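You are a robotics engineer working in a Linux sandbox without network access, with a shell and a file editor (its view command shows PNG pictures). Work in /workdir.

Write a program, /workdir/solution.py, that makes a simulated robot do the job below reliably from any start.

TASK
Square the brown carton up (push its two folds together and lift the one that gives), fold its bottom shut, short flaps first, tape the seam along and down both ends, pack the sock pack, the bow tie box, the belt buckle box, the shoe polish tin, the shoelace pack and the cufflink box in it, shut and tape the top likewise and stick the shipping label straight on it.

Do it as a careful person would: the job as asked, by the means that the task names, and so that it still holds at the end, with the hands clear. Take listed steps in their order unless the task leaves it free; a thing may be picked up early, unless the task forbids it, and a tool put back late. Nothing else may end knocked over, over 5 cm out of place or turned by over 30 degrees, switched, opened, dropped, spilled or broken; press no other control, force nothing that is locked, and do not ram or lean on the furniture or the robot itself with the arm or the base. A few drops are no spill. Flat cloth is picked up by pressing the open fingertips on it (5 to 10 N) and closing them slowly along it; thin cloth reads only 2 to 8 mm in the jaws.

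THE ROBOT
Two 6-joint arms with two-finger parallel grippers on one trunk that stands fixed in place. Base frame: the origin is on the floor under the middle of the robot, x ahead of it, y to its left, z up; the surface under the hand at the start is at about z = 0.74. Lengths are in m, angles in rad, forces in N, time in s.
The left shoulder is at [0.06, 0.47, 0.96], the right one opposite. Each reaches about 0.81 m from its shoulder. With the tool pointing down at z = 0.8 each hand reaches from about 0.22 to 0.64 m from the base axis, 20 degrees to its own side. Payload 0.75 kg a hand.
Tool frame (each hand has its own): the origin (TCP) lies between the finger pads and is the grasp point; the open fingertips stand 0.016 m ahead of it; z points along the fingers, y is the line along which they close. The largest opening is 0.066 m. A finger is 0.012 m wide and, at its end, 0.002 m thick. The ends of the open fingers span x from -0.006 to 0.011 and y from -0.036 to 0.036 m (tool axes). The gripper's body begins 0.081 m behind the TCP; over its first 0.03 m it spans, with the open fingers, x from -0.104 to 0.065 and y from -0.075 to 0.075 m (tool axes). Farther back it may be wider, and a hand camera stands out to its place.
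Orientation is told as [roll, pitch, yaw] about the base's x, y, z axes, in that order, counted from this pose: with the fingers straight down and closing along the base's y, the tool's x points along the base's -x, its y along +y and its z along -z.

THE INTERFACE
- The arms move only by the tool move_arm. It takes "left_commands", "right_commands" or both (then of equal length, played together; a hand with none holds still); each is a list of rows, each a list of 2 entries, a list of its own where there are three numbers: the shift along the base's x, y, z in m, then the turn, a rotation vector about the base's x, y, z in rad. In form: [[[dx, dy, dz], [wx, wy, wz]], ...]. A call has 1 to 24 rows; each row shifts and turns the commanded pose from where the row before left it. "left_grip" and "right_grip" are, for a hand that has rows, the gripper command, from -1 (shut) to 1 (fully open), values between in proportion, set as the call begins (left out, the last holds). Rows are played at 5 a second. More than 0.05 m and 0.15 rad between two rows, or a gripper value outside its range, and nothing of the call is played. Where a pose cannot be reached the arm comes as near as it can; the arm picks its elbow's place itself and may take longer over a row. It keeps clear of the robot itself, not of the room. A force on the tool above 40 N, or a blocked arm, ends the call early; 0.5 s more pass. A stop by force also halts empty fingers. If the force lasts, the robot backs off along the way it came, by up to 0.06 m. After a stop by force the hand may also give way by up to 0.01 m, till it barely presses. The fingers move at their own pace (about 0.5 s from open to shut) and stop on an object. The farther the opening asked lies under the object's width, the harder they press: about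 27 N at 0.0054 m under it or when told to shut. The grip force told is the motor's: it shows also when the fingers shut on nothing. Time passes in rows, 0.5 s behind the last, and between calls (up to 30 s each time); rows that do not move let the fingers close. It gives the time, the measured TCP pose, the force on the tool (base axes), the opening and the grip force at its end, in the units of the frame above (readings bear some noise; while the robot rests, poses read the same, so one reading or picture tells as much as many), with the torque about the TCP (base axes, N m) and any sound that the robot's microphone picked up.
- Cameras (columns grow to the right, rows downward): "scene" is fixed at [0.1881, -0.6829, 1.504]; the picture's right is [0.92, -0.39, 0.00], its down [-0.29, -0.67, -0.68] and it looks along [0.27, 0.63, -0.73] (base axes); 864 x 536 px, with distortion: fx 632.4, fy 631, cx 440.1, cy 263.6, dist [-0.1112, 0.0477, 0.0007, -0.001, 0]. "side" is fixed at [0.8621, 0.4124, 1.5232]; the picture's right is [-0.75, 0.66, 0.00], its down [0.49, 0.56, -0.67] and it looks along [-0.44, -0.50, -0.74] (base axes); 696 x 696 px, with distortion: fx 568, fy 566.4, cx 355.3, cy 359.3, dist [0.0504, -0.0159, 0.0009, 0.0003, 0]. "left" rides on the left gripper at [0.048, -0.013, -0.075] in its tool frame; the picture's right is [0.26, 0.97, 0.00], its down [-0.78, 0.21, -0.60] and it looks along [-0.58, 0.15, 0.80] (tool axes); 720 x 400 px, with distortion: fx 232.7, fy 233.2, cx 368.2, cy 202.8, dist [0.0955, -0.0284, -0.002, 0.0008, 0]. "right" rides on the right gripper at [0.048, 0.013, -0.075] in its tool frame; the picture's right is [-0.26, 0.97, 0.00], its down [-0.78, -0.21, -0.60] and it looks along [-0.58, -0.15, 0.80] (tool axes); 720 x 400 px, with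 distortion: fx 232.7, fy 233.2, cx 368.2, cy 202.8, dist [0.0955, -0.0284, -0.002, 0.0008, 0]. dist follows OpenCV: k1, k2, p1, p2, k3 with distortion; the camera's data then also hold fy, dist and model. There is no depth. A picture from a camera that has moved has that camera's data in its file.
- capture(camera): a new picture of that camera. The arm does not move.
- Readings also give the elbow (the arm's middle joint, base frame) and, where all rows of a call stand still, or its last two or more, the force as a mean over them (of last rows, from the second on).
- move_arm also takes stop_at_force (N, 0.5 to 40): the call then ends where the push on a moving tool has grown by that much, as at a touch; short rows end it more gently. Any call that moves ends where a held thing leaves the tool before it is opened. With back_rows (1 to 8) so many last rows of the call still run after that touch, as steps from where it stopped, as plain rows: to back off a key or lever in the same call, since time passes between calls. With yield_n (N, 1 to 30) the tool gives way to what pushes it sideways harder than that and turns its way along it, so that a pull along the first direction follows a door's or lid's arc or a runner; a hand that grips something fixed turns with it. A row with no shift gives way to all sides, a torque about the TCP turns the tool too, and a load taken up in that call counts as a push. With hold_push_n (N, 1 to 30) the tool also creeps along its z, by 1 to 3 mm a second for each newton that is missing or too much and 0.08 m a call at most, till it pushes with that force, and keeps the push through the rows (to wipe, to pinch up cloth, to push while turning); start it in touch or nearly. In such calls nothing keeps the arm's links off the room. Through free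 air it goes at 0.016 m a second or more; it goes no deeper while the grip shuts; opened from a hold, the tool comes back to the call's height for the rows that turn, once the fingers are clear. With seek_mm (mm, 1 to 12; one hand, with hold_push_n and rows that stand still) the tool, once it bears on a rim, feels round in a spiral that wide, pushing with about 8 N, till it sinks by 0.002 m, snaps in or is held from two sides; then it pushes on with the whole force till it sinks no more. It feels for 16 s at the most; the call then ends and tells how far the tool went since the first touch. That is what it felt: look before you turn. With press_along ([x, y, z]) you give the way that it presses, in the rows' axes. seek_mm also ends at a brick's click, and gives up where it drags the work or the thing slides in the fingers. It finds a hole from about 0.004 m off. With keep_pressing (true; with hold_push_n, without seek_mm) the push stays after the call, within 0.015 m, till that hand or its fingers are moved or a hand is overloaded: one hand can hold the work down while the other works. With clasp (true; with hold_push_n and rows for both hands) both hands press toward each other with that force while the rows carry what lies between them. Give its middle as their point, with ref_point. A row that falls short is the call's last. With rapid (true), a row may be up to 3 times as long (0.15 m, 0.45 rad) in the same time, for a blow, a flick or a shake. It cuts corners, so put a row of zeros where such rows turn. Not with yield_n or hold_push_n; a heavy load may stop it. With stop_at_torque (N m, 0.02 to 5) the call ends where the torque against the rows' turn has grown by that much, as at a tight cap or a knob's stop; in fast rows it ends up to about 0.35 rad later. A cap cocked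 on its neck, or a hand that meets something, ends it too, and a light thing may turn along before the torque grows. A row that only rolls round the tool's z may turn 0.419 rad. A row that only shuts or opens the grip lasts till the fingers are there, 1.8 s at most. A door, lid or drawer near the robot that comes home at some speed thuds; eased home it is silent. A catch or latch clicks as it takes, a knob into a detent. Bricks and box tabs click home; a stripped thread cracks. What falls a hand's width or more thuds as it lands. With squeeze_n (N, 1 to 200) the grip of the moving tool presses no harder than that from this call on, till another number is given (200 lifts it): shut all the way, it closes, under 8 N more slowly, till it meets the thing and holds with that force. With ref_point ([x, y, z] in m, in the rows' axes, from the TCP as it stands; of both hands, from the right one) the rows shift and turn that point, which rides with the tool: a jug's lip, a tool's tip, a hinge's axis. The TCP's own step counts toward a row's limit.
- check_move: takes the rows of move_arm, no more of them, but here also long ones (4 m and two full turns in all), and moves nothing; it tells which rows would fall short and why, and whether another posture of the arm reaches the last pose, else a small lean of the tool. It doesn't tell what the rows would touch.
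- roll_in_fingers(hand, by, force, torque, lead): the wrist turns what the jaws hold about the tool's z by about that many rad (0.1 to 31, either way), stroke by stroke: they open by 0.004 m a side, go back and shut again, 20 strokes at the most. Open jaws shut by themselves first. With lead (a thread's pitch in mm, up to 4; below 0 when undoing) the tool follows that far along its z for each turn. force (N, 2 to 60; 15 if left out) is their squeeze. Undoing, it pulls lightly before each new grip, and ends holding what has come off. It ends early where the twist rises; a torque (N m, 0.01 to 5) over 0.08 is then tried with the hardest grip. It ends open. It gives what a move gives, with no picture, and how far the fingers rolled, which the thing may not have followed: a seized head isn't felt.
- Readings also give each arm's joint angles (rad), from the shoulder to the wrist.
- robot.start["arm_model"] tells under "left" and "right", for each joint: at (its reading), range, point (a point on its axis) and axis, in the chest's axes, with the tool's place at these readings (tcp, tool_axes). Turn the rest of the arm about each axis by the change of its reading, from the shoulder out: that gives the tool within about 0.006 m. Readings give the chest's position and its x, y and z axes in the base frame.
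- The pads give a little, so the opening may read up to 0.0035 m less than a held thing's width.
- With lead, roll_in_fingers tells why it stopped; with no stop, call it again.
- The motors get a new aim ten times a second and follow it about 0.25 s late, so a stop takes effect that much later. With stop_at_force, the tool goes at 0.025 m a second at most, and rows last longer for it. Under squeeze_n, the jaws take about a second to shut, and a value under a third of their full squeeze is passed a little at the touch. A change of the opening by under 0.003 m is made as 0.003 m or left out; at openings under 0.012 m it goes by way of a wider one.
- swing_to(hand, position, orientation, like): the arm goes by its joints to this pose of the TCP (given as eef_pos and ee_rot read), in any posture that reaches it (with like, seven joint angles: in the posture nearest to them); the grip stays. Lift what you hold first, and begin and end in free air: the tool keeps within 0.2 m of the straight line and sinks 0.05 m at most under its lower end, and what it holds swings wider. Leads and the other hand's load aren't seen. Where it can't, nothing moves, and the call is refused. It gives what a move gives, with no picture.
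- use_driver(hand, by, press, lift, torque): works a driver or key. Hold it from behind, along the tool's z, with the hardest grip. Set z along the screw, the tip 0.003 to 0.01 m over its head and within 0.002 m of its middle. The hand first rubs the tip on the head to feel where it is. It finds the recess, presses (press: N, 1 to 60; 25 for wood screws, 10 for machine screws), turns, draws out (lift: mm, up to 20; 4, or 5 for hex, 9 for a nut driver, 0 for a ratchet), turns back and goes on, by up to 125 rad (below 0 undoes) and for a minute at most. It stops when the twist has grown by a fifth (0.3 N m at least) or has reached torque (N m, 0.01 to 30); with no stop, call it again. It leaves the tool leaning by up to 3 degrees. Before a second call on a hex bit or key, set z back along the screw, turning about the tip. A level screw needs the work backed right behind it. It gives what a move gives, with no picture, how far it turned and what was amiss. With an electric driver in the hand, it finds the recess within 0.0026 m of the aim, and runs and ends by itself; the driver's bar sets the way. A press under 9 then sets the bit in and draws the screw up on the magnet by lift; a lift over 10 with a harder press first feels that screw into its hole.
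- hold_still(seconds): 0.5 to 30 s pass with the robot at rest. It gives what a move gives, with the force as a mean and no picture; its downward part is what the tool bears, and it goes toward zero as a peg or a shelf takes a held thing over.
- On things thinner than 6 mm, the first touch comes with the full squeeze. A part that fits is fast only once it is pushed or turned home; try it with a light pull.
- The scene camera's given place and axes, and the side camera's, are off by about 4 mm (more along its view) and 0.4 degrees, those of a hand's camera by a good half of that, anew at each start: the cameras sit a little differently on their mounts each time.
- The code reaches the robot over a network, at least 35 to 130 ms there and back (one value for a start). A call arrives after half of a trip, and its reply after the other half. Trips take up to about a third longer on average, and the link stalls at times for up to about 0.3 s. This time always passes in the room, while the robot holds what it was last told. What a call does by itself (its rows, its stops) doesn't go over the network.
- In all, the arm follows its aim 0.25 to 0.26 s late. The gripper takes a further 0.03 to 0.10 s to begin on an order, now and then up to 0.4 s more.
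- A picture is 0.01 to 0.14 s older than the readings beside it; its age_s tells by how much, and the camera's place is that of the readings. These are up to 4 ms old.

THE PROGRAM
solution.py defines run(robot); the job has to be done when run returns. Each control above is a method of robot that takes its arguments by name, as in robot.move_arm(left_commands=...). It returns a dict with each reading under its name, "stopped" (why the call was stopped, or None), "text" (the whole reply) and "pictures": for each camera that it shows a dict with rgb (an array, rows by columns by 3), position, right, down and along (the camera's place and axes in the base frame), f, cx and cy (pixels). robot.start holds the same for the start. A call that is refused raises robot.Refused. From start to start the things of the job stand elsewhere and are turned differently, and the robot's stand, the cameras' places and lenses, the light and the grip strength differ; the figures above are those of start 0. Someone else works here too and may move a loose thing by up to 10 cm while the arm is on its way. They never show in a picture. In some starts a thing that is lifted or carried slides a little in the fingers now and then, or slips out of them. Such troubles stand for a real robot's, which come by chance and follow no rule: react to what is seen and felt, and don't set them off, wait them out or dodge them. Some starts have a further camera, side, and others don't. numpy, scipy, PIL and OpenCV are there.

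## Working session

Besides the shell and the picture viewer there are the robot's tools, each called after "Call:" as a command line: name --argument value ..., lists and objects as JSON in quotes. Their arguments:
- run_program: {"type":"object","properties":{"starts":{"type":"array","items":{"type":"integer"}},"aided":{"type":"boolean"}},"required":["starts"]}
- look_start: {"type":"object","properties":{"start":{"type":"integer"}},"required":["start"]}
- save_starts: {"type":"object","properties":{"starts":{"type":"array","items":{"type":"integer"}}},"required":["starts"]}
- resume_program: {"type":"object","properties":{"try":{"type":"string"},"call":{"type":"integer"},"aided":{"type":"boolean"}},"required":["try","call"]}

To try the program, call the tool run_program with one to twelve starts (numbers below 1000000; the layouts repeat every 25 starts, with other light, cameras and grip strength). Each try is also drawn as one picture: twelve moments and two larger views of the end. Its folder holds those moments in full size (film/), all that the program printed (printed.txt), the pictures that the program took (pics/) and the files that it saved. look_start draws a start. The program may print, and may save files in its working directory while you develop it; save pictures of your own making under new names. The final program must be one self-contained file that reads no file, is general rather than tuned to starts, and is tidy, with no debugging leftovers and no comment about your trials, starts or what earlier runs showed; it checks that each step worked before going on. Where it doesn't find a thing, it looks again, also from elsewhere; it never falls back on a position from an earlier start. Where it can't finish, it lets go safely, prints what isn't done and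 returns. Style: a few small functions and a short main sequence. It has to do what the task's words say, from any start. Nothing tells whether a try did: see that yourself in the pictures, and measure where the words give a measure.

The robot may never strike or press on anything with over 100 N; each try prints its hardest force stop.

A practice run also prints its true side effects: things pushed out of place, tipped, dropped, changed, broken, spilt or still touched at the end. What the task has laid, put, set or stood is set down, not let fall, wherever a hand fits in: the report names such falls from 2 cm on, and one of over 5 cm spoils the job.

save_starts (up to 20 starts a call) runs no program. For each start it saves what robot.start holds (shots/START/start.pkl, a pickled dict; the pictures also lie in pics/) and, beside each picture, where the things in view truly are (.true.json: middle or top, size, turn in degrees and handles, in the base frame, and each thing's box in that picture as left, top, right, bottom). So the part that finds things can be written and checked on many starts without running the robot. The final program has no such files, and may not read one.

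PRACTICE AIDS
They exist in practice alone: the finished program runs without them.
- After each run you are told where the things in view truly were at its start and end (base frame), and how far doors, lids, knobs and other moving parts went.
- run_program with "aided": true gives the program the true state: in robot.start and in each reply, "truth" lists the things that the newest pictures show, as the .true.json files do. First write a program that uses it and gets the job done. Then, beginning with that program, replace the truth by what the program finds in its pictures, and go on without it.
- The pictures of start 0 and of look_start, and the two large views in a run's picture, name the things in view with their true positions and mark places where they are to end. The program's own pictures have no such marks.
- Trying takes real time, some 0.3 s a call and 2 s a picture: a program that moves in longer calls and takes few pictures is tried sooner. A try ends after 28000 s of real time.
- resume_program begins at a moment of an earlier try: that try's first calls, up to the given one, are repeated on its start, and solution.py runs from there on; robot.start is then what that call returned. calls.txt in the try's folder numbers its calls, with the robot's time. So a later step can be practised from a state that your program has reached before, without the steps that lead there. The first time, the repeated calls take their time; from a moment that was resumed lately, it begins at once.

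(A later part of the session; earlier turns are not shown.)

Call:
run_program --starts '[213,214,215,216,217,218,219,220,221,222,223,224]' --aided true

```text
start 213: the program ran to its end; ended at 2315 s after 1199 calls; force stops 0; side effects: none; picture: runs/097_start213/film.png
truly, at the start (base frame, m): brown carton middle [0.428, -0.172, 0.742], turned -110.0 degrees; sock pack middle [0.282, 0.067, 0.759], turned -23.0 degrees; brown carton inside top [0.384, -0.156, 0.828], turned -110.0 degrees; bow tie box middle [0.387, 0.084, 0.753], turned -91.0 degrees; belt buckle box middle [0.398, 0.194, 0.752], turned 168.0 degrees; shoe polish tin middle [0.498, 0.154, 0.751], turned -150.0 degrees; shoelace pack middle [0.515, 0.02, 0.75], turned 21.0 degrees; cufflink box middle [0.315, 0.19, 0.755], turned -69.0 degrees; shipping label middle [0.618, 0.166, 0.815], turned -108.0 degrees; small sail middle [0.355, 0.281, 0.779], turned -90.0 degrees; topmast middle [0.49, 0.255, 0.783], turned -70.0 degrees; small sail middle [0.355, 0.336, 0.779], turned -90.0 degrees; brown carton left bottom flap middle [0.354, -0.107, 0.749], turned to 0.0 degrees (shut 90.0, open 0.0); brown carton front bottom flap middle [0.338, -0.139, 0.742], turned to 0.0 degrees (shut 90.0, open 0.0); sail stand middle [0.355, 0.335, 0.77], turned -90.0 degrees; topmast middle [0.49, 0.315, 0.783], turned -80.0 degrees
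truly, at the end (base frame, m): brown carton middle [0.434, 0.008, 0.795], turned -33.0 degrees; sock pack middle [0.402, -0.032, 0.766], turned 148.0 degrees; brown carton inside top [0.387, -0.065, 0.748], turned -33.0 degrees; bow tie box middle [0.368, -0.093, 0.76], turned -33.0 degrees; belt buckle box middle [0.412, -0.039, 0.797], turned -33.0 degrees; shoe polish tin middle [0.408, -0.035, 0.82], turned 152.0 degrees; shoelace pack middle [0.369, -0.091, 0.783], turned -33.0 degrees; cufflink box middle [0.37, -0.095, 0.808], turned -123.0 degrees; shipping label middle [0.412, -0.026, 0.85], turned -122.0 degrees; ship cabin middle [0.32, 0.815, 0.759], turned -82.0 degrees; lifeboat middle [0.305, 0.665, 0.748], turned -100.0 degrees; large sail middle [0.355, 0.931, 0.784], turned -90.0 degrees; model cannon middle [0.306, 0.532, 0.751], turned -115.0 degrees; sail stand middle [0.355, 0.985, 0.775], turned -90.0 degrees; ship hull middle [0.5, 0.645, 0.791], turned -90.0 degrees
truly, parts that move: brown carton left bottom flap turns from 90 (shut) to 0 (open) degrees: 0 at the start, 0 to 163.2 on the way, 89.7 at the end; brown carton front bottom flap turns from 90 (shut) to 0 (open) degrees: 0 at the start, -38.3 to 90.7 on the way, 90 at the end; brown carton left wall turns from 90 (shut) to 0 (open) degrees: 2 at the start, 2 to 135 on the way, 90.2 at the end; brown carton back bottom flap turns from 90 (shut) to 0 (open) degrees: 0 at the start, -42.1 to 90.6 on the way, 90 at the end; brown carton back wall turns from 90 (shut) to 0 (open) degrees: 178 at the start, 45 to 178 on the way, 89.8 at the end; brown carton right wall turns from 90 (shut) to 0 (open) degrees: 2 at the start, 2 to 135 on the way, 90.2 at the end; brown carton right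 bottom flap turns from 90 (shut) to 0 (open) degrees: -0 at the start, -0 to 160.7 on the way, 89.7 at the end; brown carton back top flap turns from 90 (shut) to 0 (open) degrees: 0 at the start, -39.1 to 90.7 on the way, 90.1 at the end
done 12

start 214: the program ran to its end; ended at 2175 s after 1133 calls; force stops 0; side effects: none; picture: runs/097_start214/film.png
truly, at the start (base frame, m): brown carton middle [0.48, -0.135, 0.742], turned -90.0 degrees; sock pack middle [0.355, 0.07, 0.759], turned -87.0 degrees; brown carton inside top [0.433, -0.135, 0.828], turned -90.0 degrees; bow tie box middle [0.441, 0.099, 0.753], turned 5.0 degrees; belt buckle box middle [0.51, 0.193, 0.752], turned -94.0 degrees; shoe polish tin middle [0.312, 0.247, 0.751], turned -89.0 degrees; shoelace pack middle [0.446, 0.033, 0.75], turned -7.0 degrees; cufflink box middle [0.543, 0.098, 0.755], turned 154.0 degrees; shipping label middle [0.64, 0.125, 0.815], turned -90.0 degrees; small sail middle [0.405, 0.281, 0.779], turned -90.0 degrees; small sail middle [0.405, 0.336, 0.779], turned -90.0 degrees; topmast middle [0.54, 0.255, 0.783], turned -70.0 degrees; sail stand middle [0.405, 0.335, 0.77], turned -90.0 degrees; small sail middle [0.405, 0.391, 0.779], turned -90.0 degrees; topmast middle [0.54, 0.315, 0.783], turned -80.0 degrees; brown carton back bottom flap middle [0.384, -0.305, 0.752], turned to 0.0 degrees (shut 90.0, open 0.0)
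truly, at the end (base frame, m): brown carton middle [0.424, -0.005, 0.795], turned -31.0 degrees; sock pack middle [0.393, -0.048, 0.766], turned -31.0 degrees; brown carton inside top [0.379, -0.079, 0.748], turned -31.0 degrees; bow tie box middle [0.36, -0.108, 0.76], turned 144.0 degrees; belt buckle box middle [0.397, -0.048, 0.797], turned -32.0 degrees; shoe polish tin middle [0.398, -0.049, 0.82], turned 178.0 degrees; shoelace pack middle [0.362, -0.11, 0.783], turned -32.0 degrees; cufflink box middle [0.362, -0.108, 0.808], turned 140.0 degrees; shipping label middle [0.401, -0.043, 0.85], turned -121.0 degrees; ship cabin middle [0.37, 0.815, 0.759], turned -82.0 degrees; lifeboat middle [0.355, 0.665, 0.748], turned -100.0 degrees; large sail middle [0.405, 0.931, 0.784], turned -90.0 degrees; model cannon middle [0.356, 0.532, 0.751], turned -115.0 degrees
truly, parts that move: brown carton back bottom flap turns from 90 (shut) to 0 (open) degrees: 0 at the start, -43.1 to 90.6 on the way, 90 at the end; brown carton front bottom flap turns from 90 (shut) to 0 (open) degrees: 0 at the start, -38.1 to 90.7 on the way, 90 at the end; brown carton left bottom flap turns from 90 (shut) to 0 (open) degrees: 0 at the start, 0 to 158 on the way, 89.7 at the end; brown carton right bottom flap turns from 90 (shut) to 0 (open) degrees: -0 at the start, -0 to 160.3 on the way, 89.9 at the end; brown carton back wall turns from 90 (shut) to 0 (open) degrees: 178 at the start, 45 to 178 on the way, 89.3 at the end; brown carton left wall turns from 90 (shut) to 0 (open) degrees: 2 at the start, 2 to 135 on the way, 90.7 at the end; brown carton right wall turns from 90 (shut) to 0 (open) degrees: 2 at the start, 2 to 135 on the way, 90.7 at the end; brown carton back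 top flap turns from 90 (shut) to 0 (open) degrees: 0 at the start, -37.8 to 90.6 on the way, 90.1 at the end
done 12

start 215: the program ran to its end; ended at 2198 s after 1188 calls; force stops 0; side effects: none; picture: runs/097_start215/film.png
truly, at the start (base frame, m): brown carton middle [0.368, -0.096, 0.742], turned -77.0 degrees; sock pack middle [0.302, 0.104, 0.759], turned 171.0 degrees; brown carton inside top [0.323, -0.106, 0.828], turned -77.0 degrees; bow tie box middle [0.39, 0.122, 0.753], turned -88.0 degrees; belt buckle box middle [0.391, 0.226, 0.752], turned -105.0 degrees; shoe polish tin middle [0.479, 0.17, 0.751], turned -17.0 degrees; shoelace pack middle [0.545, 0.075, 0.75], turned 17.0 degrees; cufflink box middle [0.299, 0.234, 0.755], turned 126.0 degrees; shipping label middle [0.587, 0.196, 0.815], turned -99.0 degrees; small sail middle [0.355, 0.331, 0.779], turned -90.0 degrees; small sail middle [0.355, 0.386, 0.779], turned -90.0 degrees; topmast middle [0.49, 0.305, 0.783], turned -70.0 degrees; brown carton left bottom flap middle [0.271, -0.082, 0.749], turned to 0.0 degrees (shut 90.0, open 0.0); brown carton front bottom flap middle [0.274, -0.117, 0.742], turned to 0.0 degrees (shut 90.0, open 0.0); brown carton left wall middle [0.361, -0.062, 0.749], turned to 2.0 degrees (shut 90.0, open 0.0); brown carton back bottom flap middle [0.312, -0.283, 0.752], turned to 0.0 degrees (shut 90.0, open 0.0)
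truly, at the end (base frame, m): brown carton middle [0.434, 0.002, 0.795], turned -31.0 degrees; sock pack middle [0.408, -0.041, 0.766], turned 149.0 degrees; brown carton inside top [0.389, -0.072, 0.748], turned -31.0 degrees; bow tie box middle [0.371, -0.101, 0.76], turned -32.0 degrees; belt buckle box middle [0.408, -0.042, 0.797], turned 146.0 degrees; shoe polish tin middle [0.411, -0.045, 0.82], turned -87.0 degrees; shoelace pack middle [0.374, -0.104, 0.783], turned -27.0 degrees; cufflink box middle [0.373, -0.104, 0.808], turned 59.0 degrees; shipping label middle [0.41, -0.038, 0.85], turned -121.0 degrees; lifeboat middle [0.305, 0.715, 0.748], turned -100.0 degrees; ship cabin middle [0.32, 0.865, 0.759], turned -82.0 degrees; model cannon middle [0.306, 0.582, 0.751], turned -115.0 degrees; large sail middle [0.355, 0.981, 0.784], turned -90.0 degrees; ship hull middle [0.5, 0.695, 0.791], turned -90.0 degrees
truly, parts that move: brown carton left bottom flap turns from 90 (shut) to 0 (open) degrees: 0 at the start, 0 to 160.3 on the way, 89.7 at the end; brown carton front bottom flap turns from 90 (shut) to 0 (open) degrees: 0 at the start, -38.3 to 90.6 on the way, 90 at the end; brown carton left wall turns from 90 (shut) to 0 (open) degrees: 2 at the start, 2 to 135 on the way, 89.5 at the end; brown carton back bottom flap turns from 90 (shut) to 0 (open) degrees: 0 at the start, -41.9 to 90.6 on the way, 90 at the end; brown carton back wall turns from 90 (shut) to 0 (open) degrees: 178 at the start, 45 to 178 on the way, 90.5 at the end; brown carton left top flap turns from 90 (shut) to 0 (open) degrees: 0 at the start, 0 to 158.8 on the way, 94.5 at the end; brown carton front top flap turns from 90 (shut) to 0 (open) degrees: 0 at the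 start, -42 to 90.5 on the way, 90.5 at the end; brown carton right wall turns from 90 (shut) to 0 (open) degrees: 2 at the start, 2 to 135 on the way, 89.5 at the end
done 12

start 216: the program ran to its end; ended at 2084 s after 1114 calls; force stops 0; side effects: none; picture: runs/097_start216/film.png
truly, at the start (base frame, m): brown carton middle [0.494, -0.139, 0.742], turned -85.0 degrees; sock pack middle [0.298, -0.032, 0.759], turned -97.0 degrees; brown carton inside top [0.447, -0.143, 0.828], turned -85.0 degrees; bow tie box middle [0.393, 0.075, 0.753], turned -97.0 degrees; belt buckle box middle [0.387, 0.19, 0.752], turned -93.0 degrees; shoe polish tin middle [0.461, 0.173, 0.751], turned -83.0 degrees; shoelace pack middle [0.501, 0.043, 0.75], turned -88.0 degrees; cufflink box middle [0.294, 0.176, 0.755], turned -76.0 degrees; shipping label middle [0.584, 0.16, 0.815], turned -77.0 degrees; small sail middle [0.355, 0.281, 0.779], turned -90.0 degrees; brown carton left bottom flap middle [0.399, -0.112, 0.749], turned to 0.0 degrees (shut 90.0, open 0.0); brown carton front bottom flap middle [0.398, -0.147, 0.742], turned to 0.0 degrees (shut 90.0, open 0.0); small sail middle [0.355, 0.336, 0.779], turned -90.0 degrees; topmast middle [0.49, 0.255, 0.783], turned -70.0 degrees; sail stand middle [0.355, 0.335, 0.77], turned -90.0 degrees; brown carton left wall middle [0.491, -0.104, 0.749], turned to 2.0 degrees (shut 90.0, open 0.0)
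truly, at the end (base frame, m): brown carton middle [0.428, -0.003, 0.795], turned -33.0 degrees; sock pack middle [0.397, -0.046, 0.766], turned -33.0 degrees; brown carton inside top [0.38, -0.075, 0.748], turned -33.0 degrees; bow tie box middle [0.361, -0.105, 0.76], turned -33.0 degrees; belt buckle box middle [0.404, -0.045, 0.797], turned -31.0 degrees; shoe polish tin middle [0.402, -0.047, 0.82], turned -172.0 degrees; shoelace pack middle [0.359, -0.104, 0.783], turned -33.0 degrees; cufflink box middle [0.361, -0.103, 0.808], turned 56.0 degrees; shipping label middle [0.405, -0.042, 0.85], turned -124.0 degrees; ship cabin middle [0.32, 0.815, 0.759], turned -82.0 degrees; lifeboat middle [0.305, 0.665, 0.748], turned -100.0 degrees; large sail middle [0.355, 0.931, 0.784], turned -90.0 degrees; model cannon middle [0.306, 0.532, 0.751], turned -115.0 degrees; sail stand middle [0.355, 0.985, 0.775], turned -90.0 degrees
truly, parts that move: brown carton left bottom flap turns from 90 (shut) to 0 (open) degrees: 0 at the start, 0 to 158.5 on the way, 89.7 at the end; brown carton front bottom flap turns from 90 (shut) to 0 (open) degrees: 0 at the start, -38 to 90.6 on the way, 90 at the end; brown carton left wall turns from 90 (shut) to 0 (open) degrees: 2 at the start, 2 to 135 on the way, 89.9 at the end; brown carton back bottom flap turns from 90 (shut) to 0 (open) degrees: 0 at the start, -42.3 to 90.6 on the way, 90 at the end; brown carton right bottom flap turns from 90 (shut) to 0 (open) degrees: -0 at the start, -0 to 162 on the way, 89.7 at the end; brown carton back wall turns from 90 (shut) to 0 (open) degrees: 178 at the start, 45 to 178 on the way, 90.1 at the end; brown carton right wall turns from 90 (shut) to 0 (open) degrees: 2 at the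 start, 2 to 135 on the way, 89.9 at the end; brown carton back top flap turns from 90 (shut) to 0 (open) degrees: 0 at the start, -38.5 to 90.6 on the way, 90.1 at the end
done 12

start 217: the program ran to its end; ended at 2141 s after 1169 calls; force stops 0; side effects: none; picture: runs/097_start217/film.png
truly, at the start (base frame, m): brown carton middle [0.38, -0.165, 0.742], turned -85.0 degrees; sock pack middle [0.309, 0.064, 0.759], turned -84.0 degrees; brown carton inside top [0.333, -0.169, 0.828], turned -85.0 degrees; bow tie box middle [0.398, 0.057, 0.753], turned -87.0 degrees; belt buckle box middle [0.364, 0.16, 0.752], turned -174.0 degrees; shoe polish tin middle [0.475, 0.168, 0.751], turned -74.0 degrees; shoelace pack middle [0.507, 0.047, 0.75], turned 107.0 degrees; cufflink box middle [0.285, 0.179, 0.755], turned 26.0 degrees; shipping label middle [0.618, 0.115, 0.815], turned -74.0 degrees; small sail middle [0.355, 0.282, 0.779], turned -90.0 degrees; small sail middle [0.355, 0.337, 0.779], turned -90.0 degrees; topmast middle [0.49, 0.255, 0.783], turned -70.0 degrees; brown carton left bottom flap middle [0.284, -0.138, 0.749], turned to 0.0 degrees (shut 90.0, open 0.0); brown carton left wall middle [0.376, -0.13, 0.749], turned to 2.0 degrees (shut 90.0, open 0.0); brown carton front bottom flap middle [0.284, -0.174, 0.742], turned to 0.0 degrees (shut 90.0, open 0.0); sail stand middle [0.355, 0.335, 0.77], turned -90.0 degrees
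truly, at the end (base frame, m): brown carton middle [0.424, 0.003, 0.795], turned -30.0 degrees; sock pack middle [0.396, -0.04, 0.766], turned 149.0 degrees; brown carton inside top [0.38, -0.071, 0.748], turned -30.0 degrees; bow tie box middle [0.36, -0.099, 0.76], turned -20.0 degrees; belt buckle box middle [0.397, -0.038, 0.797], turned -31.0 degrees; shoe polish tin middle [0.397, -0.034, 0.82], turned 157.0 degrees; shoelace pack middle [0.365, -0.105, 0.783], turned 149.0 degrees; cufflink box middle [0.358, -0.094, 0.808], turned 160.0 degrees; shipping label middle [0.4, -0.037, 0.85], turned -120.0 degrees; ship cabin middle [0.32, 0.815, 0.759], turned -82.0 degrees; lifeboat middle [0.305, 0.665, 0.748], turned -100.0 degrees; large sail middle [0.355, 0.932, 0.784], turned -90.0 degrees; model cannon middle [0.306, 0.532, 0.751], turned -115.0 degrees; sail stand middle [0.355, 0.985, 0.775], turned -90.0 degrees; ship hull middle [0.5, 0.646, 0.791], turned -90.0 degrees
truly, parts that move: brown carton left bottom flap turns from 90 (shut) to 0 (open) degrees: 0 at the start, 0 to 156.5 on the way, 89.7 at the end; brown carton left wall turns from 90 (shut) to 0 (open) degrees: 2 at the start, 2 to 135 on the way, 90.1 at the end; brown carton front bottom flap turns from 90 (shut) to 0 (open) degrees: 0 at the start, -39.6 to 90.7 on the way, 90 at the end; brown carton left top flap turns from 90 (shut) to 0 (open) degrees: 0 at the start, 0 to 154.5 on the way, 90 at the end; brown carton back wall turns from 90 (shut) to 0 (open) degrees: 178 at the start, 45 to 178 on the way, 89.9 at the end; brown carton back bottom flap turns from 90 (shut) to 0 (open) degrees: 0 at the start, -40.9 to 90.6 on the way, 90 at the end; brown carton right bottom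 flap turns from 90 (shut) to 0 (open) degrees: -0 at the start, -0 to 163.6 on the way, 89.8 at the end; brown carton right wall turns from 90 (shut) to 0 (open) degrees: 2 at the start, 2 to 94.5 on the way, 90.1 at the end
done 12

start 218: the program ran to its end; ended at 2390 s after 1221 calls; force stops 0; side effects: none; picture: runs/097_start218/film.png
truly, at the start (base frame, m): brown carton middle [0.452, -0.074, 0.742], turned -101.0 degrees; sock pack middle [0.353, 0.14, 0.759], turned -92.0 degrees; brown carton inside top [0.405, -0.066, 0.828], turned -101.0 degrees; bow tie box middle [0.439, 0.126, 0.753], turned -88.0 degrees; belt buckle box middle [0.44, 0.236, 0.752], turned 107.0 degrees; shoe polish tin middle [0.567, 0.239, 0.751], turned -81.0 degrees; shoelace pack middle [0.535, 0.151, 0.75], turned 0.0 degrees; cufflink box middle [0.333, 0.249, 0.755], turned -54.0 degrees; shipping label middle [0.637, 0.109, 0.815], turned -76.0 degrees; small sail middle [0.405, 0.331, 0.779], turned -90.0 degrees; brown carton front bottom flap middle [0.357, -0.056, 0.742], turned to 0.0 degrees (shut 90.0, open 0.0); brown carton left bottom flap middle [0.367, -0.023, 0.749], turned to 0.0 degrees (shut 90.0, open 0.0); brown carton back bottom flap middle [0.326, -0.223, 0.752], turned to 0.0 degrees (shut 90.0, open 0.0); small sail middle [0.405, 0.386, 0.779], turned -90.0 degrees; brown carton right bottom flap middle [0.323, -0.259, 0.745], turned to -0.0 degrees (shut 90.0, open 0.0); brown carton left wall middle [0.458, -0.04, 0.749], turned to 2.0 degrees (shut 90.0, open 0.0)
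truly, at the end (base frame, m): brown carton middle [0.433, -0.01, 0.795], turned -34.0 degrees; sock pack middle [0.402, -0.051, 0.766], turned 146.0 degrees; brown carton inside top [0.385, -0.081, 0.748], turned -34.0 degrees; bow tie box middle [0.366, -0.113, 0.76], turned 144.0 degrees; belt buckle box middle [0.405, -0.051, 0.797], turned -34.0 degrees; shoe polish tin middle [0.405, -0.053, 0.82], turned -143.0 degrees; shoelace pack middle [0.366, -0.112, 0.783], turned -35.0 degrees; cufflink box middle [0.365, -0.113, 0.808], turned -125.0 degrees; shipping label middle [0.406, -0.047, 0.85], turned -125.0 degrees; lifeboat middle [0.355, 0.715, 0.748], turned -100.0 degrees; ship cabin middle [0.37, 0.865, 0.759], turned -82.0 degrees; large sail middle [0.405, 0.981, 0.784], turned -90.0 degrees
truly, parts that move: brown carton front bottom flap turns from 90 (shut) to 0 (open) degrees: 0 at the start, -38.2 to 90.6 on the way, 90 at the end; brown carton left bottom flap turns from 90 (shut) to 0 (open) degrees: 0 at the start, 0 to 156.1 on the way, 89.7 at the end; brown carton back bottom flap turns from 90 (shut) to 0 (open) degrees: 0 at the start, -42.3 to 90.6 on the way, 90 at the end; brown carton right bottom flap turns from 90 (shut) to 0 (open) degrees: -0 at the start, -0 to 163.8 on the way, 89.7 at the end; brown carton left wall turns from 90 (shut) to 0 (open) degrees: 2 at the start, 2 to 94.5 on the way, 90 at the end; brown carton back wall turns from 90 (shut) to 0 (open) degrees: 178 at the start, 45 to 178 on the way, 90 at the end; brown carton right wall turns from 90 (shut) to 0 (open) degrees: 2 at the start, 2 to 135 on the way, 90 at the end; brown carton back top flap turns from 90 (shut) to 0 (open) degrees: 0 at the start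, -38.6 to 90.6 on the way, 90.1 at the end
done 12

start 219: the program ran to its end; ended at 2263 s after 1187 calls; force stops 1, the hardest at 43 N; side effects: none; picture: runs/097_start219/film.png
truly, at the start (base frame, m): brown carton middle [0.537, -0.216, 0.742], turned -93.0 degrees; sock pack middle [0.355, 0.02, 0.759], turned -87.0 degrees; brown carton inside top [0.49, -0.214, 0.828], turned -93.0 degrees; bow tie box middle [0.44, 0.02, 0.753], turned -92.0 degrees; belt buckle box middle [0.44, 0.127, 0.752], turned -87.0 degrees; shoe polish tin middle [0.544, 0.137, 0.751], turned -33.0 degrees; shoelace pack middle [0.518, 0.02, 0.75], turned -86.0 degrees; cufflink box middle [0.313, 0.129, 0.755], turned 164.0 degrees; shipping label middle [0.64, 0.075, 0.815], turned -90.0 degrees; small sail middle [0.405, 0.232, 0.779], turned -90.0 degrees; small sail middle [0.405, 0.287, 0.779], turned -90.0 degrees; sail stand middle [0.405, 0.285, 0.77], turned -90.0 degrees; topmast middle [0.54, 0.205, 0.783], turned -70.0 degrees; small sail middle [0.405, 0.342, 0.779], turned -90.0 degrees; brown carton left bottom flap middle [0.447, -0.176, 0.749], turned to 0.0 degrees (shut 90.0, open 0.0); brown carton front bottom flap middle [0.441, -0.211, 0.742], turned to 0.0 degrees (shut 90.0, open 0.0)
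truly, at the end (base frame, m): brown carton middle [0.434, -0.001, 0.795], turned -34.0 degrees; sock pack middle [0.406, -0.046, 0.766], turned -43.0 degrees; brown carton inside top [0.386, -0.073, 0.748], turned -34.0 degrees; bow tie box middle [0.362, -0.098, 0.76], turned -26.0 degrees; belt buckle box middle [0.407, -0.044, 0.797], turned -24.0 degrees; shoe polish tin middle [0.404, -0.042, 0.82], turned -95.0 degrees; shoelace pack middle [0.367, -0.103, 0.783], turned -35.0 degrees; cufflink box middle [0.367, -0.102, 0.808], turned -124.0 degrees; shipping label middle [0.409, -0.039, 0.85], turned -123.0 degrees; ship cabin middle [0.37, 0.765, 0.759], turned -82.0 degrees; large sail middle [0.405, 0.882, 0.784], turned -90.0 degrees; lifeboat middle [0.355, 0.615, 0.748], turned -100.0 degrees; sail stand middle [0.405, 0.935, 0.775], turned -90.0 degrees
truly, parts that move: brown carton left bottom flap turns from 90 (shut) to 0 (open) degrees: 0 at the start, 0 to 159.4 on the way, 89.7 at the end; brown carton front bottom flap turns from 90 (shut) to 0 (open) degrees: 0 at the start, -38.9 to 90.6 on the way, 90 at the end; brown carton back bottom flap turns from 90 (shut) to 0 (open) degrees: 0 at the start, -42.9 to 90.6 on the way, 90 at the end; brown carton left wall turns from 90 (shut) to 0 (open) degrees: 2 at the start, 2 to 135 on the way, 90 at the end; brown carton right bottom flap turns from 90 (shut) to 0 (open) degrees: -0 at the start, -0 to 160.2 on the way, 89.9 at the end; brown carton back wall turns from 90 (shut) to 0 (open) degrees: 178 at the start, 45 to 178 on the way, 90 at the end; brown carton right wall turns from 90 (shut) to 0 (open) degrees: 2 at the start, 2 to 107.5 on the way, 90 at the end; brown carton back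 top flap turns from 90 (shut) to 0 (open) degrees: 0 at the start, -38.7 to 90.6 on the way, 90.1 at the end
done 12

start 220: the program ran to its end; ended at 1996 s after 1121 calls; force stops 0; side effects: none; picture: runs/097_start220/film.png
truly, at the start (base frame, m): brown carton middle [0.456, -0.089, 0.742], turned -86.0 degrees; sock pack middle [0.338, 0.167, 0.759], turned -107.0 degrees; brown carton inside top [0.409, -0.092, 0.828], turned -86.0 degrees; bow tie box middle [0.44, 0.103, 0.753], turned -104.0 degrees; belt buckle box middle [0.432, 0.251, 0.752], turned -89.0 degrees; shoe polish tin middle [0.518, 0.205, 0.751], turned 60.0 degrees; shoelace pack middle [0.544, 0.097, 0.75], turned -123.0 degrees; cufflink box middle [0.612, 0.327, 0.755], turned -158.0 degrees; shipping label middle [0.661, 0.182, 0.815], turned -84.0 degrees; brown carton left bottom flap middle [0.361, -0.06, 0.749], turned to 0.0 degrees (shut 90.0, open 0.0); brown carton front bottom flap middle [0.36, -0.095, 0.742], turned to 0.0 degrees (shut 90.0, open 0.0); small sail middle [0.405, 0.331, 0.779], turned -90.0 degrees; brown carton left wall middle [0.454, -0.054, 0.749], turned to 2.0 degrees (shut 90.0, open 0.0); brown carton back bottom flap middle [0.371, -0.264, 0.752], turned to 0.0 degrees (shut 90.0, open 0.0); small sail middle [0.405, 0.386, 0.779], turned -90.0 degrees; brown carton back wall middle [0.467, -0.258, 0.752], turned to 178.0 degrees (shut 90.0, open 0.0)
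truly, at the end (base frame, m): brown carton middle [0.423, -0.01, 0.795], turned -33.0 degrees; sock pack middle [0.397, -0.051, 0.766], turned -33.0 degrees; brown carton inside top [0.376, -0.083, 0.748], turned -33.0 degrees; bow tie box middle [0.356, -0.112, 0.76], turned -34.0 degrees; belt buckle box middle [0.395, -0.053, 0.797], turned 147.0 degrees; shoe polish tin middle [0.394, -0.053, 0.82], turned -38.0 degrees; shoelace pack middle [0.354, -0.111, 0.783], turned 147.0 degrees; cufflink box middle [0.358, -0.112, 0.808], turned -124.0 degrees; shipping label middle [0.4, -0.05, 0.85], turned -122.0 degrees; lifeboat middle [0.355, 0.715, 0.748], turned -100.0 degrees; ship cabin middle [0.37, 0.865, 0.759], turned -82.0 degrees; model cannon middle [0.356, 0.582, 0.751], turned -115.0 degrees; large sail middle [0.405, 0.981, 0.784], turned -90.0 degrees
truly, parts that move: brown carton left bottom flap turns from 90 (shut) to 0 (open) degrees: 0 at the start, 0 to 158.4 on the way, 89.7 at the end; brown carton front bottom flap turns from 90 (shut) to 0 (open) degrees: 0 at the start, -37.8 to 90.7 on the way, 90 at the end; brown carton left wall turns from 90 (shut) to 0 (open) degrees: 2 at the start, 2 to 135 on the way, 89.9 at the end; brown carton back bottom flap turns from 90 (shut) to 0 (open) degrees: 0 at the start, -42.7 to 90.7 on the way, 90 at the end; brown carton back wall turns from 90 (shut) to 0 (open) degrees: 178 at the start, 45 to 178 on the way, 90.1 at the end; brown carton right bottom flap turns from 90 (shut) to 0 (open) degrees: -0 at the start, -0 to 161.7 on the way, 89.8 at the end; brown carton left top flap turns from 90 (shut) to 0 (open) degrees: 0 at the start, 0 to 162.6 on the way, 96.3 at the end; brown carton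 right wall turns from 90 (shut) to 0 (open) degrees: 2 at the start, 2 to 135 on the way, 89.9 at the end
done 12

start 221: the program ran to its end; ended at 2018 s after 1095 calls; force stops 0; side effects: none; picture: runs/097_start221/film.png
truly, at the start (base frame, m): brown carton middle [0.431, -0.093, 0.742], turned -87.0 degrees; sock pack middle [0.293, 0.097, 0.759], turned -100.0 degrees; brown carton inside top [0.384, -0.095, 0.828], turned -87.0 degrees; bow tie box middle [0.39, 0.114, 0.753], turned -89.0 degrees; belt buckle box middle [0.376, 0.227, 0.752], turned -101.0 degrees; shoe polish tin middle [0.463, 0.222, 0.751], turned -121.0 degrees; shoelace pack middle [0.492, 0.114, 0.75], turned -88.0 degrees; cufflink box middle [0.298, 0.201, 0.755], turned -76.0 degrees; shipping label middle [0.589, 0.131, 0.815], turned -61.0 degrees; small sail middle [0.355, 0.331, 0.779], turned -90.0 degrees; topmast middle [0.49, 0.305, 0.783], turned -70.0 degrees; small sail middle [0.355, 0.386, 0.779], turned -90.0 degrees; brown carton left bottom flap middle [0.337, -0.063, 0.749], turned to 0.0 degrees (shut 90.0, open 0.0); brown carton front bottom flap middle [0.335, -0.098, 0.742], turned to 0.0 degrees (shut 90.0, open 0.0); topmast middle [0.49, 0.365, 0.783], turned -80.0 degrees; brown carton left wall middle [0.429, -0.058, 0.749], turned to 2.0 degrees (shut 90.0, open 0.0)
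truly, at the end (base frame, m): brown carton middle [0.429, 0.002, 0.795], turned -33.0 degrees; sock pack middle [0.402, -0.041, 0.766], turned 147.0 degrees; brown carton inside top [0.381, -0.071, 0.748], turned -33.0 degrees; bow tie box middle [0.363, -0.103, 0.76], turned -33.0 degrees; belt buckle box middle [0.405, -0.042, 0.797], turned 147.0 degrees; shoe polish tin middle [0.407, -0.043, 0.82], turned 114.0 degrees; shoelace pack middle [0.363, -0.1, 0.783], turned 147.0 degrees; cufflink box middle [0.365, -0.102, 0.808], turned -123.0 degrees; shipping label middle [0.409, -0.038, 0.85], turned -122.0 degrees; lifeboat middle [0.305, 0.715, 0.748], turned -100.0 degrees; ship cabin middle [0.32, 0.865, 0.759], turned -82.0 degrees; model cannon middle [0.306, 0.582, 0.751], turned -115.0 degrees; large sail middle [0.355, 0.981, 0.784], turned -90.0 degrees; ship hull middle [0.5, 0.695, 0.791], turned -90.0 degrees; small sail middle [0.355, 0.441, 0.779], turned -90.0 degrees; sail stand middle [0.355, 1.035, 0.775], turned -90.0 degrees
truly, parts that move: brown carton left bottom flap turns from 90 (shut) to 0 (open) degrees: 0 at the start, 0 to 164.3 on the way, 89.7 at the end; brown carton front bottom flap turns from 90 (shut) to 0 (open) degrees: 0 at the start, -38.7 to 90.7 on the way, 90 at the end; brown carton left wall turns from 90 (shut) to 0 (open) degrees: 2 at the start, 2 to 135 on the way, 89.6 at the end; brown carton back bottom flap turns from 90 (shut) to 0 (open) degrees: 0 at the start, -41.9 to 90.6 on the way, 90 at the end; brown carton back wall turns from 90 (shut) to 0 (open) degrees: 178 at the start, 45 to 178 on the way, 90.4 at the end; brown carton right bottom flap turns from 90 (shut) to 0 (open) degrees: -0 at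 the start, -0 to 159.7 on the way, 89.7 at the end; brown carton back top flap turns from 90 (shut) to 0 (open) degrees: 0 at the start, -39.2 to 90.6 on the way, 90.1 at the end; brown carton right top flap turns from 90 (shut) to 0 (open) degrees: -0 at the start, -0 to 160.6 on the way, 95 at the end
done 12

start 222: the program ran to its end; ended at 2429 s after 1322 calls; force stops 1, the hardest at 40 N; side effects: none; picture: runs/097_start222/film.png
truly, at the start (base frame, m): brown carton middle [0.48, -0.085, 0.742], turned -90.0 degrees; sock pack middle [0.355, 0.12, 0.759], turned -87.0 degrees; brown carton inside top [0.433, -0.085, 0.828], turned -90.0 degrees; bow tie box middle [0.44, 0.12, 0.753], turned -92.0 degrees; belt buckle box middle [0.44, 0.227, 0.752], turned -87.0 degrees; shoe polish tin middle [0.523, 0.225, 0.751], turned -90.0 degrees; shoelace pack middle [0.542, 0.14, 0.75], turned -146.0 degrees; cufflink box middle [0.335, 0.243, 0.755], turned -34.0 degrees; shipping label middle [0.64, 0.175, 0.815], turned -90.0 degrees; small sail middle [0.405, 0.331, 0.779], turned -90.0 degrees; small sail middle [0.405, 0.386, 0.779], turned -90.0 degrees; topmast middle [0.54, 0.305, 0.783], turned -70.0 degrees; sail stand middle [0.405, 0.385, 0.77], turned -90.0 degrees; small sail middle [0.405, 0.441, 0.779], turned -90.0 degrees; brown carton left bottom flap middle [0.388, -0.05, 0.749], turned to 0.0 degrees (shut 90.0, open 0.0); topmast middle [0.54, 0.365, 0.783], turned -80.0 degrees
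truly, at the end (base frame, m): brown carton middle [0.428, -0.002, 0.795], turned -34.0 degrees; sock pack middle [0.402, -0.044, 0.766], turned -33.0 degrees; brown carton inside top [0.38, -0.074, 0.748], turned -34.0 degrees; bow tie box middle [0.361, -0.102, 0.76], turned -33.0 degrees; belt buckle box middle [0.404, -0.046, 0.797], turned 156.0 degrees; shoe polish tin middle [0.401, -0.045, 0.82], turned -166.0 degrees; shoelace pack middle [0.364, -0.103, 0.783], turned 147.0 degrees; cufflink box middle [0.366, -0.104, 0.808], turned -124.0 degrees; shipping label middle [0.405, -0.038, 0.85], turned -123.0 degrees; lifeboat middle [0.355, 0.715, 0.748], turned -100.0 degrees; ship cabin middle [0.37, 0.865, 0.759], turned -82.0 degrees; model cannon middle [0.356, 0.582, 0.751], turned -115.0 degrees; large sail middle [0.405, 0.981, 0.784], turned -90.0 degrees
truly, parts that move: brown carton left bottom flap turns from 90 (shut) to 0 (open) degrees: 0 at the start, 0 to 158.6 on the way, 89.7 at the end; brown carton front bottom flap turns from 90 (shut) to 0 (open) degrees: 0 at the start, -38 to 90.6 on the way, 90 at the end; brown carton back bottom flap turns from 90 (shut) to 0 (open) degrees: 0 at the start, -42.9 to 90.6 on the way, 90 at the end; brown carton right bottom flap turns from 90 (shut) to 0 (open) degrees: -0 at the start, -0 to 154.5 on the way, 89.7 at the end; brown carton left wall turns from 90 (shut) to 0 (open) degrees: 2 at the start, 2 to 119.8 on the way, 89 at the end; brown carton back wall turns from 90 (shut) to 0 (open) degrees: 178 at the start, 45 to 178 on the way, 91 at the end; brown carton right wall turns from 90 (shut) to 0 (open) degrees: 2 at the start, 2 to 135 on the way, 89 at the end; brown carton back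 top flap turns from 90 (shut) to 0 (open) degrees: 0 at the start, -38.2 to 90.5 on the way, 89.9 at the end
done 12

start 223: the program ran to its end; ended at 1998 s after 1063 calls; force stops 0; side effects: none; picture: runs/097_start223/film.png
truly, at the start (base frame, m): brown carton middle [0.48, -0.085, 0.742], turned -90.0 degrees; sock pack middle [0.342, 0.091, 0.759], turned 6.0 degrees; brown carton inside top [0.433, -0.085, 0.828], turned -90.0 degrees; bow tie box middle [0.44, 0.12, 0.753], turned -92.0 degrees; belt buckle box middle [0.44, 0.227, 0.752], turned -87.0 degrees; shoe polish tin middle [0.53, 0.202, 0.751], turned 49.0 degrees; shoelace pack middle [0.527, 0.082, 0.75], turned 97.0 degrees; cufflink box middle [0.366, 0.241, 0.755], turned 98.0 degrees; shipping label middle [0.64, 0.175, 0.815], turned -90.0 degrees; brown carton front bottom flap middle [0.384, -0.085, 0.742], turned to 0.0 degrees (shut 90.0, open 0.0); brown carton back bottom flap middle [0.384, -0.255, 0.752], turned to 0.0 degrees (shut 90.0, open 0.0); brown carton left bottom flap middle [0.388, -0.05, 0.749], turned to 0.0 degrees (shut 90.0, open 0.0); brown carton back wall middle [0.48, -0.255, 0.752], turned to 178.0 degrees (shut 90.0, open 0.0); brown carton left wall middle [0.48, -0.05, 0.749], turned to 2.0 degrees (shut 90.0, open 0.0); small sail middle [0.405, 0.331, 0.779], turned -90.0 degrees; brown carton front top flap middle [0.576, -0.085, 0.742], turned to 0.0 degrees (shut 90.0, open 0.0)
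truly, at the end (base frame, m): brown carton middle [0.424, 0.001, 0.795], turned -34.0 degrees; sock pack middle [0.402, -0.039, 0.766], turned 146.0 degrees; brown carton inside top [0.376, -0.071, 0.748], turned -34.0 degrees; bow tie box middle [0.355, -0.094, 0.76], turned -27.0 degrees; belt buckle box middle [0.397, -0.038, 0.797], turned 137.0 degrees; shoe polish tin middle [0.394, -0.037, 0.82], turned 70.0 degrees; shoelace pack middle [0.356, -0.098, 0.783], turned 146.0 degrees; cufflink box middle [0.354, -0.097, 0.808], turned -33.0 degrees; shipping label middle [0.399, -0.033, 0.85], turned -125.0 degrees
truly, parts that move: brown carton front bottom flap turns from 90 (shut) to 0 (open) degrees: 0 at the start, -38.6 to 90.7 on the way, 90 at the end; brown carton back bottom flap turns from 90 (shut) to 0 (open) degrees: 0 at the start, -42.6 to 90.7 on the way, 90 at the end; brown carton left bottom flap turns from 90 (shut) to 0 (open) degrees: 0 at the start, 0 to 160.3 on the way, 89.7 at the end; brown carton back wall turns from 90 (shut) to 0 (open) degrees: 178 at the start, 45 to 178 on the way, 90.3 at the end; brown carton left wall turns from 90 (shut) to 0 (open) degrees: 2 at the start, 2 to 135 on the way, 89.7 at the end; brown carton front top flap turns from 90 (shut) to 0 (open) degrees: 0 at the start, -41.9 to 90.6 on the way, 90.6 at the end; brown carton back top flap turns from 90 (shut) to 0 (open) degrees: 0 at the start, -39.4 to 90.6 on the way, 90.1 at the end; brown carton right wall turns from 90 (shut) to 0 (open) degrees: 2 at the start, 2 to 93.5 on the way, 89.7 at the end
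done 12

start 224: the program ran to its end; ended at 1906 s after 1055 calls; force stops 0; side effects: none; picture: runs/097_start224/film.png
truly, at the start (base frame, m): brown carton middle [0.43, -0.035, 0.742], turned -90.0 degrees; sock pack middle [0.289, 0.184, 0.759], turned 62.0 degrees; brown carton inside top [0.383, -0.035, 0.828], turned -90.0 degrees; bow tie box middle [0.507, 0.162, 0.753], turned 92.0 degrees; belt buckle box middle [0.39, 0.277, 0.752], turned -87.0 degrees; shoe polish tin middle [0.467, 0.264, 0.751], turned 97.0 degrees; shoelace pack middle [0.601, 0.116, 0.75], turned -1.0 degrees; cufflink box middle [0.305, 0.275, 0.755], turned -95.0 degrees; shipping label middle [0.59, 0.225, 0.815], turned -90.0 degrees; small sail middle [0.355, 0.381, 0.779], turned -90.0 degrees; small sail middle [0.355, 0.436, 0.779], turned -90.0 degrees; topmast middle [0.49, 0.355, 0.783], turned -70.0 degrees; topmast middle [0.49, 0.415, 0.783], turned -80.0 degrees; small sail middle [0.355, 0.491, 0.779], turned -90.0 degrees; topmast middle [0.49, 0.475, 0.783], turned -90.0 degrees; sail stand middle [0.355, 0.435, 0.77], turned -90.0 degrees
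truly, at the end (base frame, m): brown carton middle [0.438, -0.011, 0.795], turned -34.0 degrees; sock pack middle [0.412, -0.05, 0.766], turned 147.0 degrees; brown carton inside top [0.39, -0.083, 0.748], turned -34.0 degrees; bow tie box middle [0.369, -0.112, 0.76], turned -33.0 degrees; belt buckle box middle [0.411, -0.055, 0.797], turned 146.0 degrees; shoe polish tin middle [0.409, -0.054, 0.82], turned 25.0 degrees; shoelace pack middle [0.367, -0.115, 0.783], turned -34.0 degrees; cufflink box middle [0.37, -0.111, 0.808], turned 146.0 degrees; shipping label middle [0.415, -0.052, 0.85], turned -124.0 degrees; lifeboat middle [0.305, 0.765, 0.748], turned -100.0 degrees; model cannon middle [0.306, 0.632, 0.751], turned -115.0 degrees; ship cabin middle [0.32, 0.915, 0.759], turned -82.0 degrees; large sail middle [0.355, 1.031, 0.784], turned -90.0 degrees; small sail middle [0.355, 0.491, 0.779], turned -90.0 degrees; ship hull middle [0.5, 0.745, 0.791], turned -90.0 degrees
truly, parts that move: brown carton left bottom flap turns from 90 (shut) to 0 (open) degrees: 0 at the start, 0 to 162.8 on the way, 89.7 at the end; brown carton front bottom flap turns from 90 (shut) to 0 (open) degrees: 0 at the start, -38.5 to 90.6 on the way, 90 at the end; brown carton left wall turns from 90 (shut) to 0 (open) degrees: 2 at the start, 2 to 135 on the way, 89.3 at the end; brown carton back bottom flap turns from 90 (shut) to 0 (open) degrees: 0 at the start, -41.5 to 90.6 on the way, 90 at the end; brown carton back wall turns from 90 (shut) to 0 (open) degrees: 178 at the start, 45 to 178 on the way, 90.7 at the end; brown carton right bottom flap turns from 90 (shut) to 0 (open) degrees: -0 at the start, -0 to 163.1 on the way, 89.9 at the end; brown carton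 right wall turns from 90 (shut) to 0 (open) degrees: 2 at the start, 2 to 135 on the way, 89.3 at the end; brown carton back top flap turns from 90 (shut) to 0 (open) degrees: 0 at the start, -38.4 to 90.6 on the way, 90 at the end
done 12
```

```bash
cd /workdir; ./sm 097; cat rows; cat dev/h2.py | head -60
```

```text
== runs/097_start213 G=33.3
 [0@0] [1@75] PU PU PU SL SL gives!206 [2@267] [3@295] [4@332] [5@418] seat0.20 snap g3 g0 [6@548] [7@591] [8@619] [9@655] MO [10@883] [11@967] seat0.18 snap snap snap snap g3 g0 [12@1095] skew0.01
== runs/097_start214 G=26.1
 [0@0] [1@74] PU PU SL SL [2@250] [3@282] [4@319] [5@405] seat0.23 snap g3 g0 [6@542] [7@584] [8@616] [9@654] [10@821] [11@905] seat0.25 snap snap snap g3 g0 [12@1030] skew0.40
== runs/097_start215 G=24.0
 [0@0] [1@75] PU PU [2@168] [3@198] [4@237] [5@322] seat0.18 roll_up!374 snap g17 g14 g14 g14 g14 seat0.13 snap g3 g0 [6@590] [7@633] [8@663] [9@700] [10@864] [11@948] seat0.11 snap snap snap g9 g2 g0 [12@1078] ref skew0.94
== runs/097_start216 G=33.1
 [0@0] [1@74] PU PU PU SL SL [2@225] [3@255] [4@292] [5@378] seat0.23 snap g3 g0 [6@508] [7@550] [8@579] [9@614] [10@787] [11@871] seat0.03 snap snap snap snap g3 g0 [12@1000] ref skew0.10
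== runs/097_start217 G=32.9
 [0@0] [1@75] PU PU PU [2@196] [3@226] [4@268] [5@353] seat0.05 snap g3 g0 [6@482] [7@526] [8@556] [9@597] [10@846] [11@928] seat0.04 snap snap snap snap g1 g0 [12@1057] skew0.49
== runs/097_start218 G=25.2
 [0@0] [1@73] PU PU SL [2@184] [3@215] [4@254] [5@340] seat0.23 snap g3 g0 [6@471] [7@514] [8@545] [9@583] [10@753] [11@837] seat0.22 snap snap snap g3 g1 g1 g1 g1 seat0.24 snap snap snap g3 g0 [12@1106] ref skew0.42
== runs/097_start219 G=33.2
 [0@0] [1@76] PU PU PU SL SL SL [2@248] [3@310] [4@348] [5@434] seat0.23 snap g3 g0 [6@559] [7@603] [8@638] [9@675] SL FR [10@868] [11@952] seat0.23 snap snap snap g3 g0 [12@1076] ref skew1.42
== runs/097_start220 G=26.3
 [0@0] [1@75] PU PU [2@169] [3@199] [4@237] [5@323] seat0.09 snap g3 g0 [6@451] [7@495] [8@526] [9@564] [10@802] [11@886] seat0.10 snap snap snap g3 g0 [12@1012] skew1.29
== runs/097_start221 G=32.9
 [0@0] [1@74] PU PU PU [2@190] [3@222] [4@260] [5@346] seat0.08 snap g3 g0 [6@482] [7@525] [8@554] [9@592] [10@772] [11@857] seat0.06 snap snap snap snap g3 g0 [12@989] skew1.67
== runs/097_start222 G=33.0
 [0@0] [1@74] PU PU PU gives!165 SL gives!213 SL SL [2@314] [3@345] [4@384] [5@470] seat0.26 F40528 roll_up!528 snap g17 g14 g14 oor577 g14 g14 seat0.26 snap g3 g0 [6@719] [7@762] [8@792] [9@830] [10@998] [11@1083] seat0.27 snap snap snap g3 g0 [12@1213] ref skew0.97
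== runs/097_start223 G=32.7
 [0@0] [1@74] PU PU PU [2@190] [3@220] [4@259] [5@345] seat0.00 snap g3 g0 [6@472] [7@516] [8@545] [9@584] [10@746] [11@830] seat0.02 snap snap snap g3 g0 [12@958] skew0.25
== runs/097_start224 G=32.4
 [0@0] [1@74] PU ref PU [2@170] [3@202] [4@241] [5@327] seat0.03 snap g3 g0 [6@455] [7@499] [8@530] [9@567] [10@730] [11@814] seat0.04 snap snap snap g3 g0 [12@942] ref skew0.28
#!/bin/bash
# rows RUN A B [q]: log rows
cd /workdir; awk -v a=$2 -v b=$3 '{n=($1=="##"||$1=="!!"||$1=="#t")?$2:$1; if(n+0>0)c=n+0} c>=a&&c<=b' $(ls -d runs/$1*|tail -1)/log.txt | { [ -z "$4" ] && sed 's/ q \[[^]]*\]//' || cat; } | tr -s ' ' | sed 's/\[ /[/g;s/ \]/]/g;s/0\.\([0-9]\)/.\1/g;s/push \[-\?0\. -\?0\. -\?0\.\] //;s/ rot \[[^]]*\]//' | cut -c1-${W:-150}
def thing_error(s):
    t=TRUTH.get({'tape gun':'blue tape gun','label':'shipping label'}.get(s.name,s.name))
    if not t or s.place is None: return ''
    p,K=s.frame(); yaw=t['yaw']
    if s.name=='tape gun': p=p+K@[-0.041,-0.008,0]; period=360
    elif s.name=='label': yaw+=90; period=180
    else: period=1e-3 if s.round else 90 if s.size[0]<0.06 else 180
    return f"ERR {np.round((p-t['centre'])[:2]*1000).astype(int)} {wrap(deg(s.place[2])-yaw,period):.0f}"
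watch('match',lambda out,t,*a:SHARE.__setitem__(0,out[1]))
watch('find',lambda out,t,s,views,*a:log('##',COUNT[0],s.name,out,f'{SHARE[0]:.2f} {t:.1f}s',s.place,thing_error(s)),Thing)
watch('measure_seat',lambda out,t,*a:log('##',COUNT[0],'seat',out.slip,f'{SHARE[0]:.2f}'))
_withdraw=withdraw
def withdraw(job):
    if sys.exc_info()[1]: log('## TROUBLE',COUNT[0],repr(sys.exc_info()[1]),'>'.join(f.name for f in traceback.extract_tb(sys.exc_info()[2])))
    _withdraw(job)
for _n in ('tape_gaps','label_skew','is_packed','put_aside','free_up','pass_over','slide','set_down','take','roll_up','roll_down','fold','hold_down','gives','lift_fold','feel_wall'): watch(_n,lambda out,t,*a,_n=_n:log('##',COUNT[0],_n,out,*[x.name for x in a if isinstance(x,Good)],f'{t:.0f}s'))
watch('box_moved',lambda out,t,*a:log('##',COUNT[0],'moved',out),Job)
```

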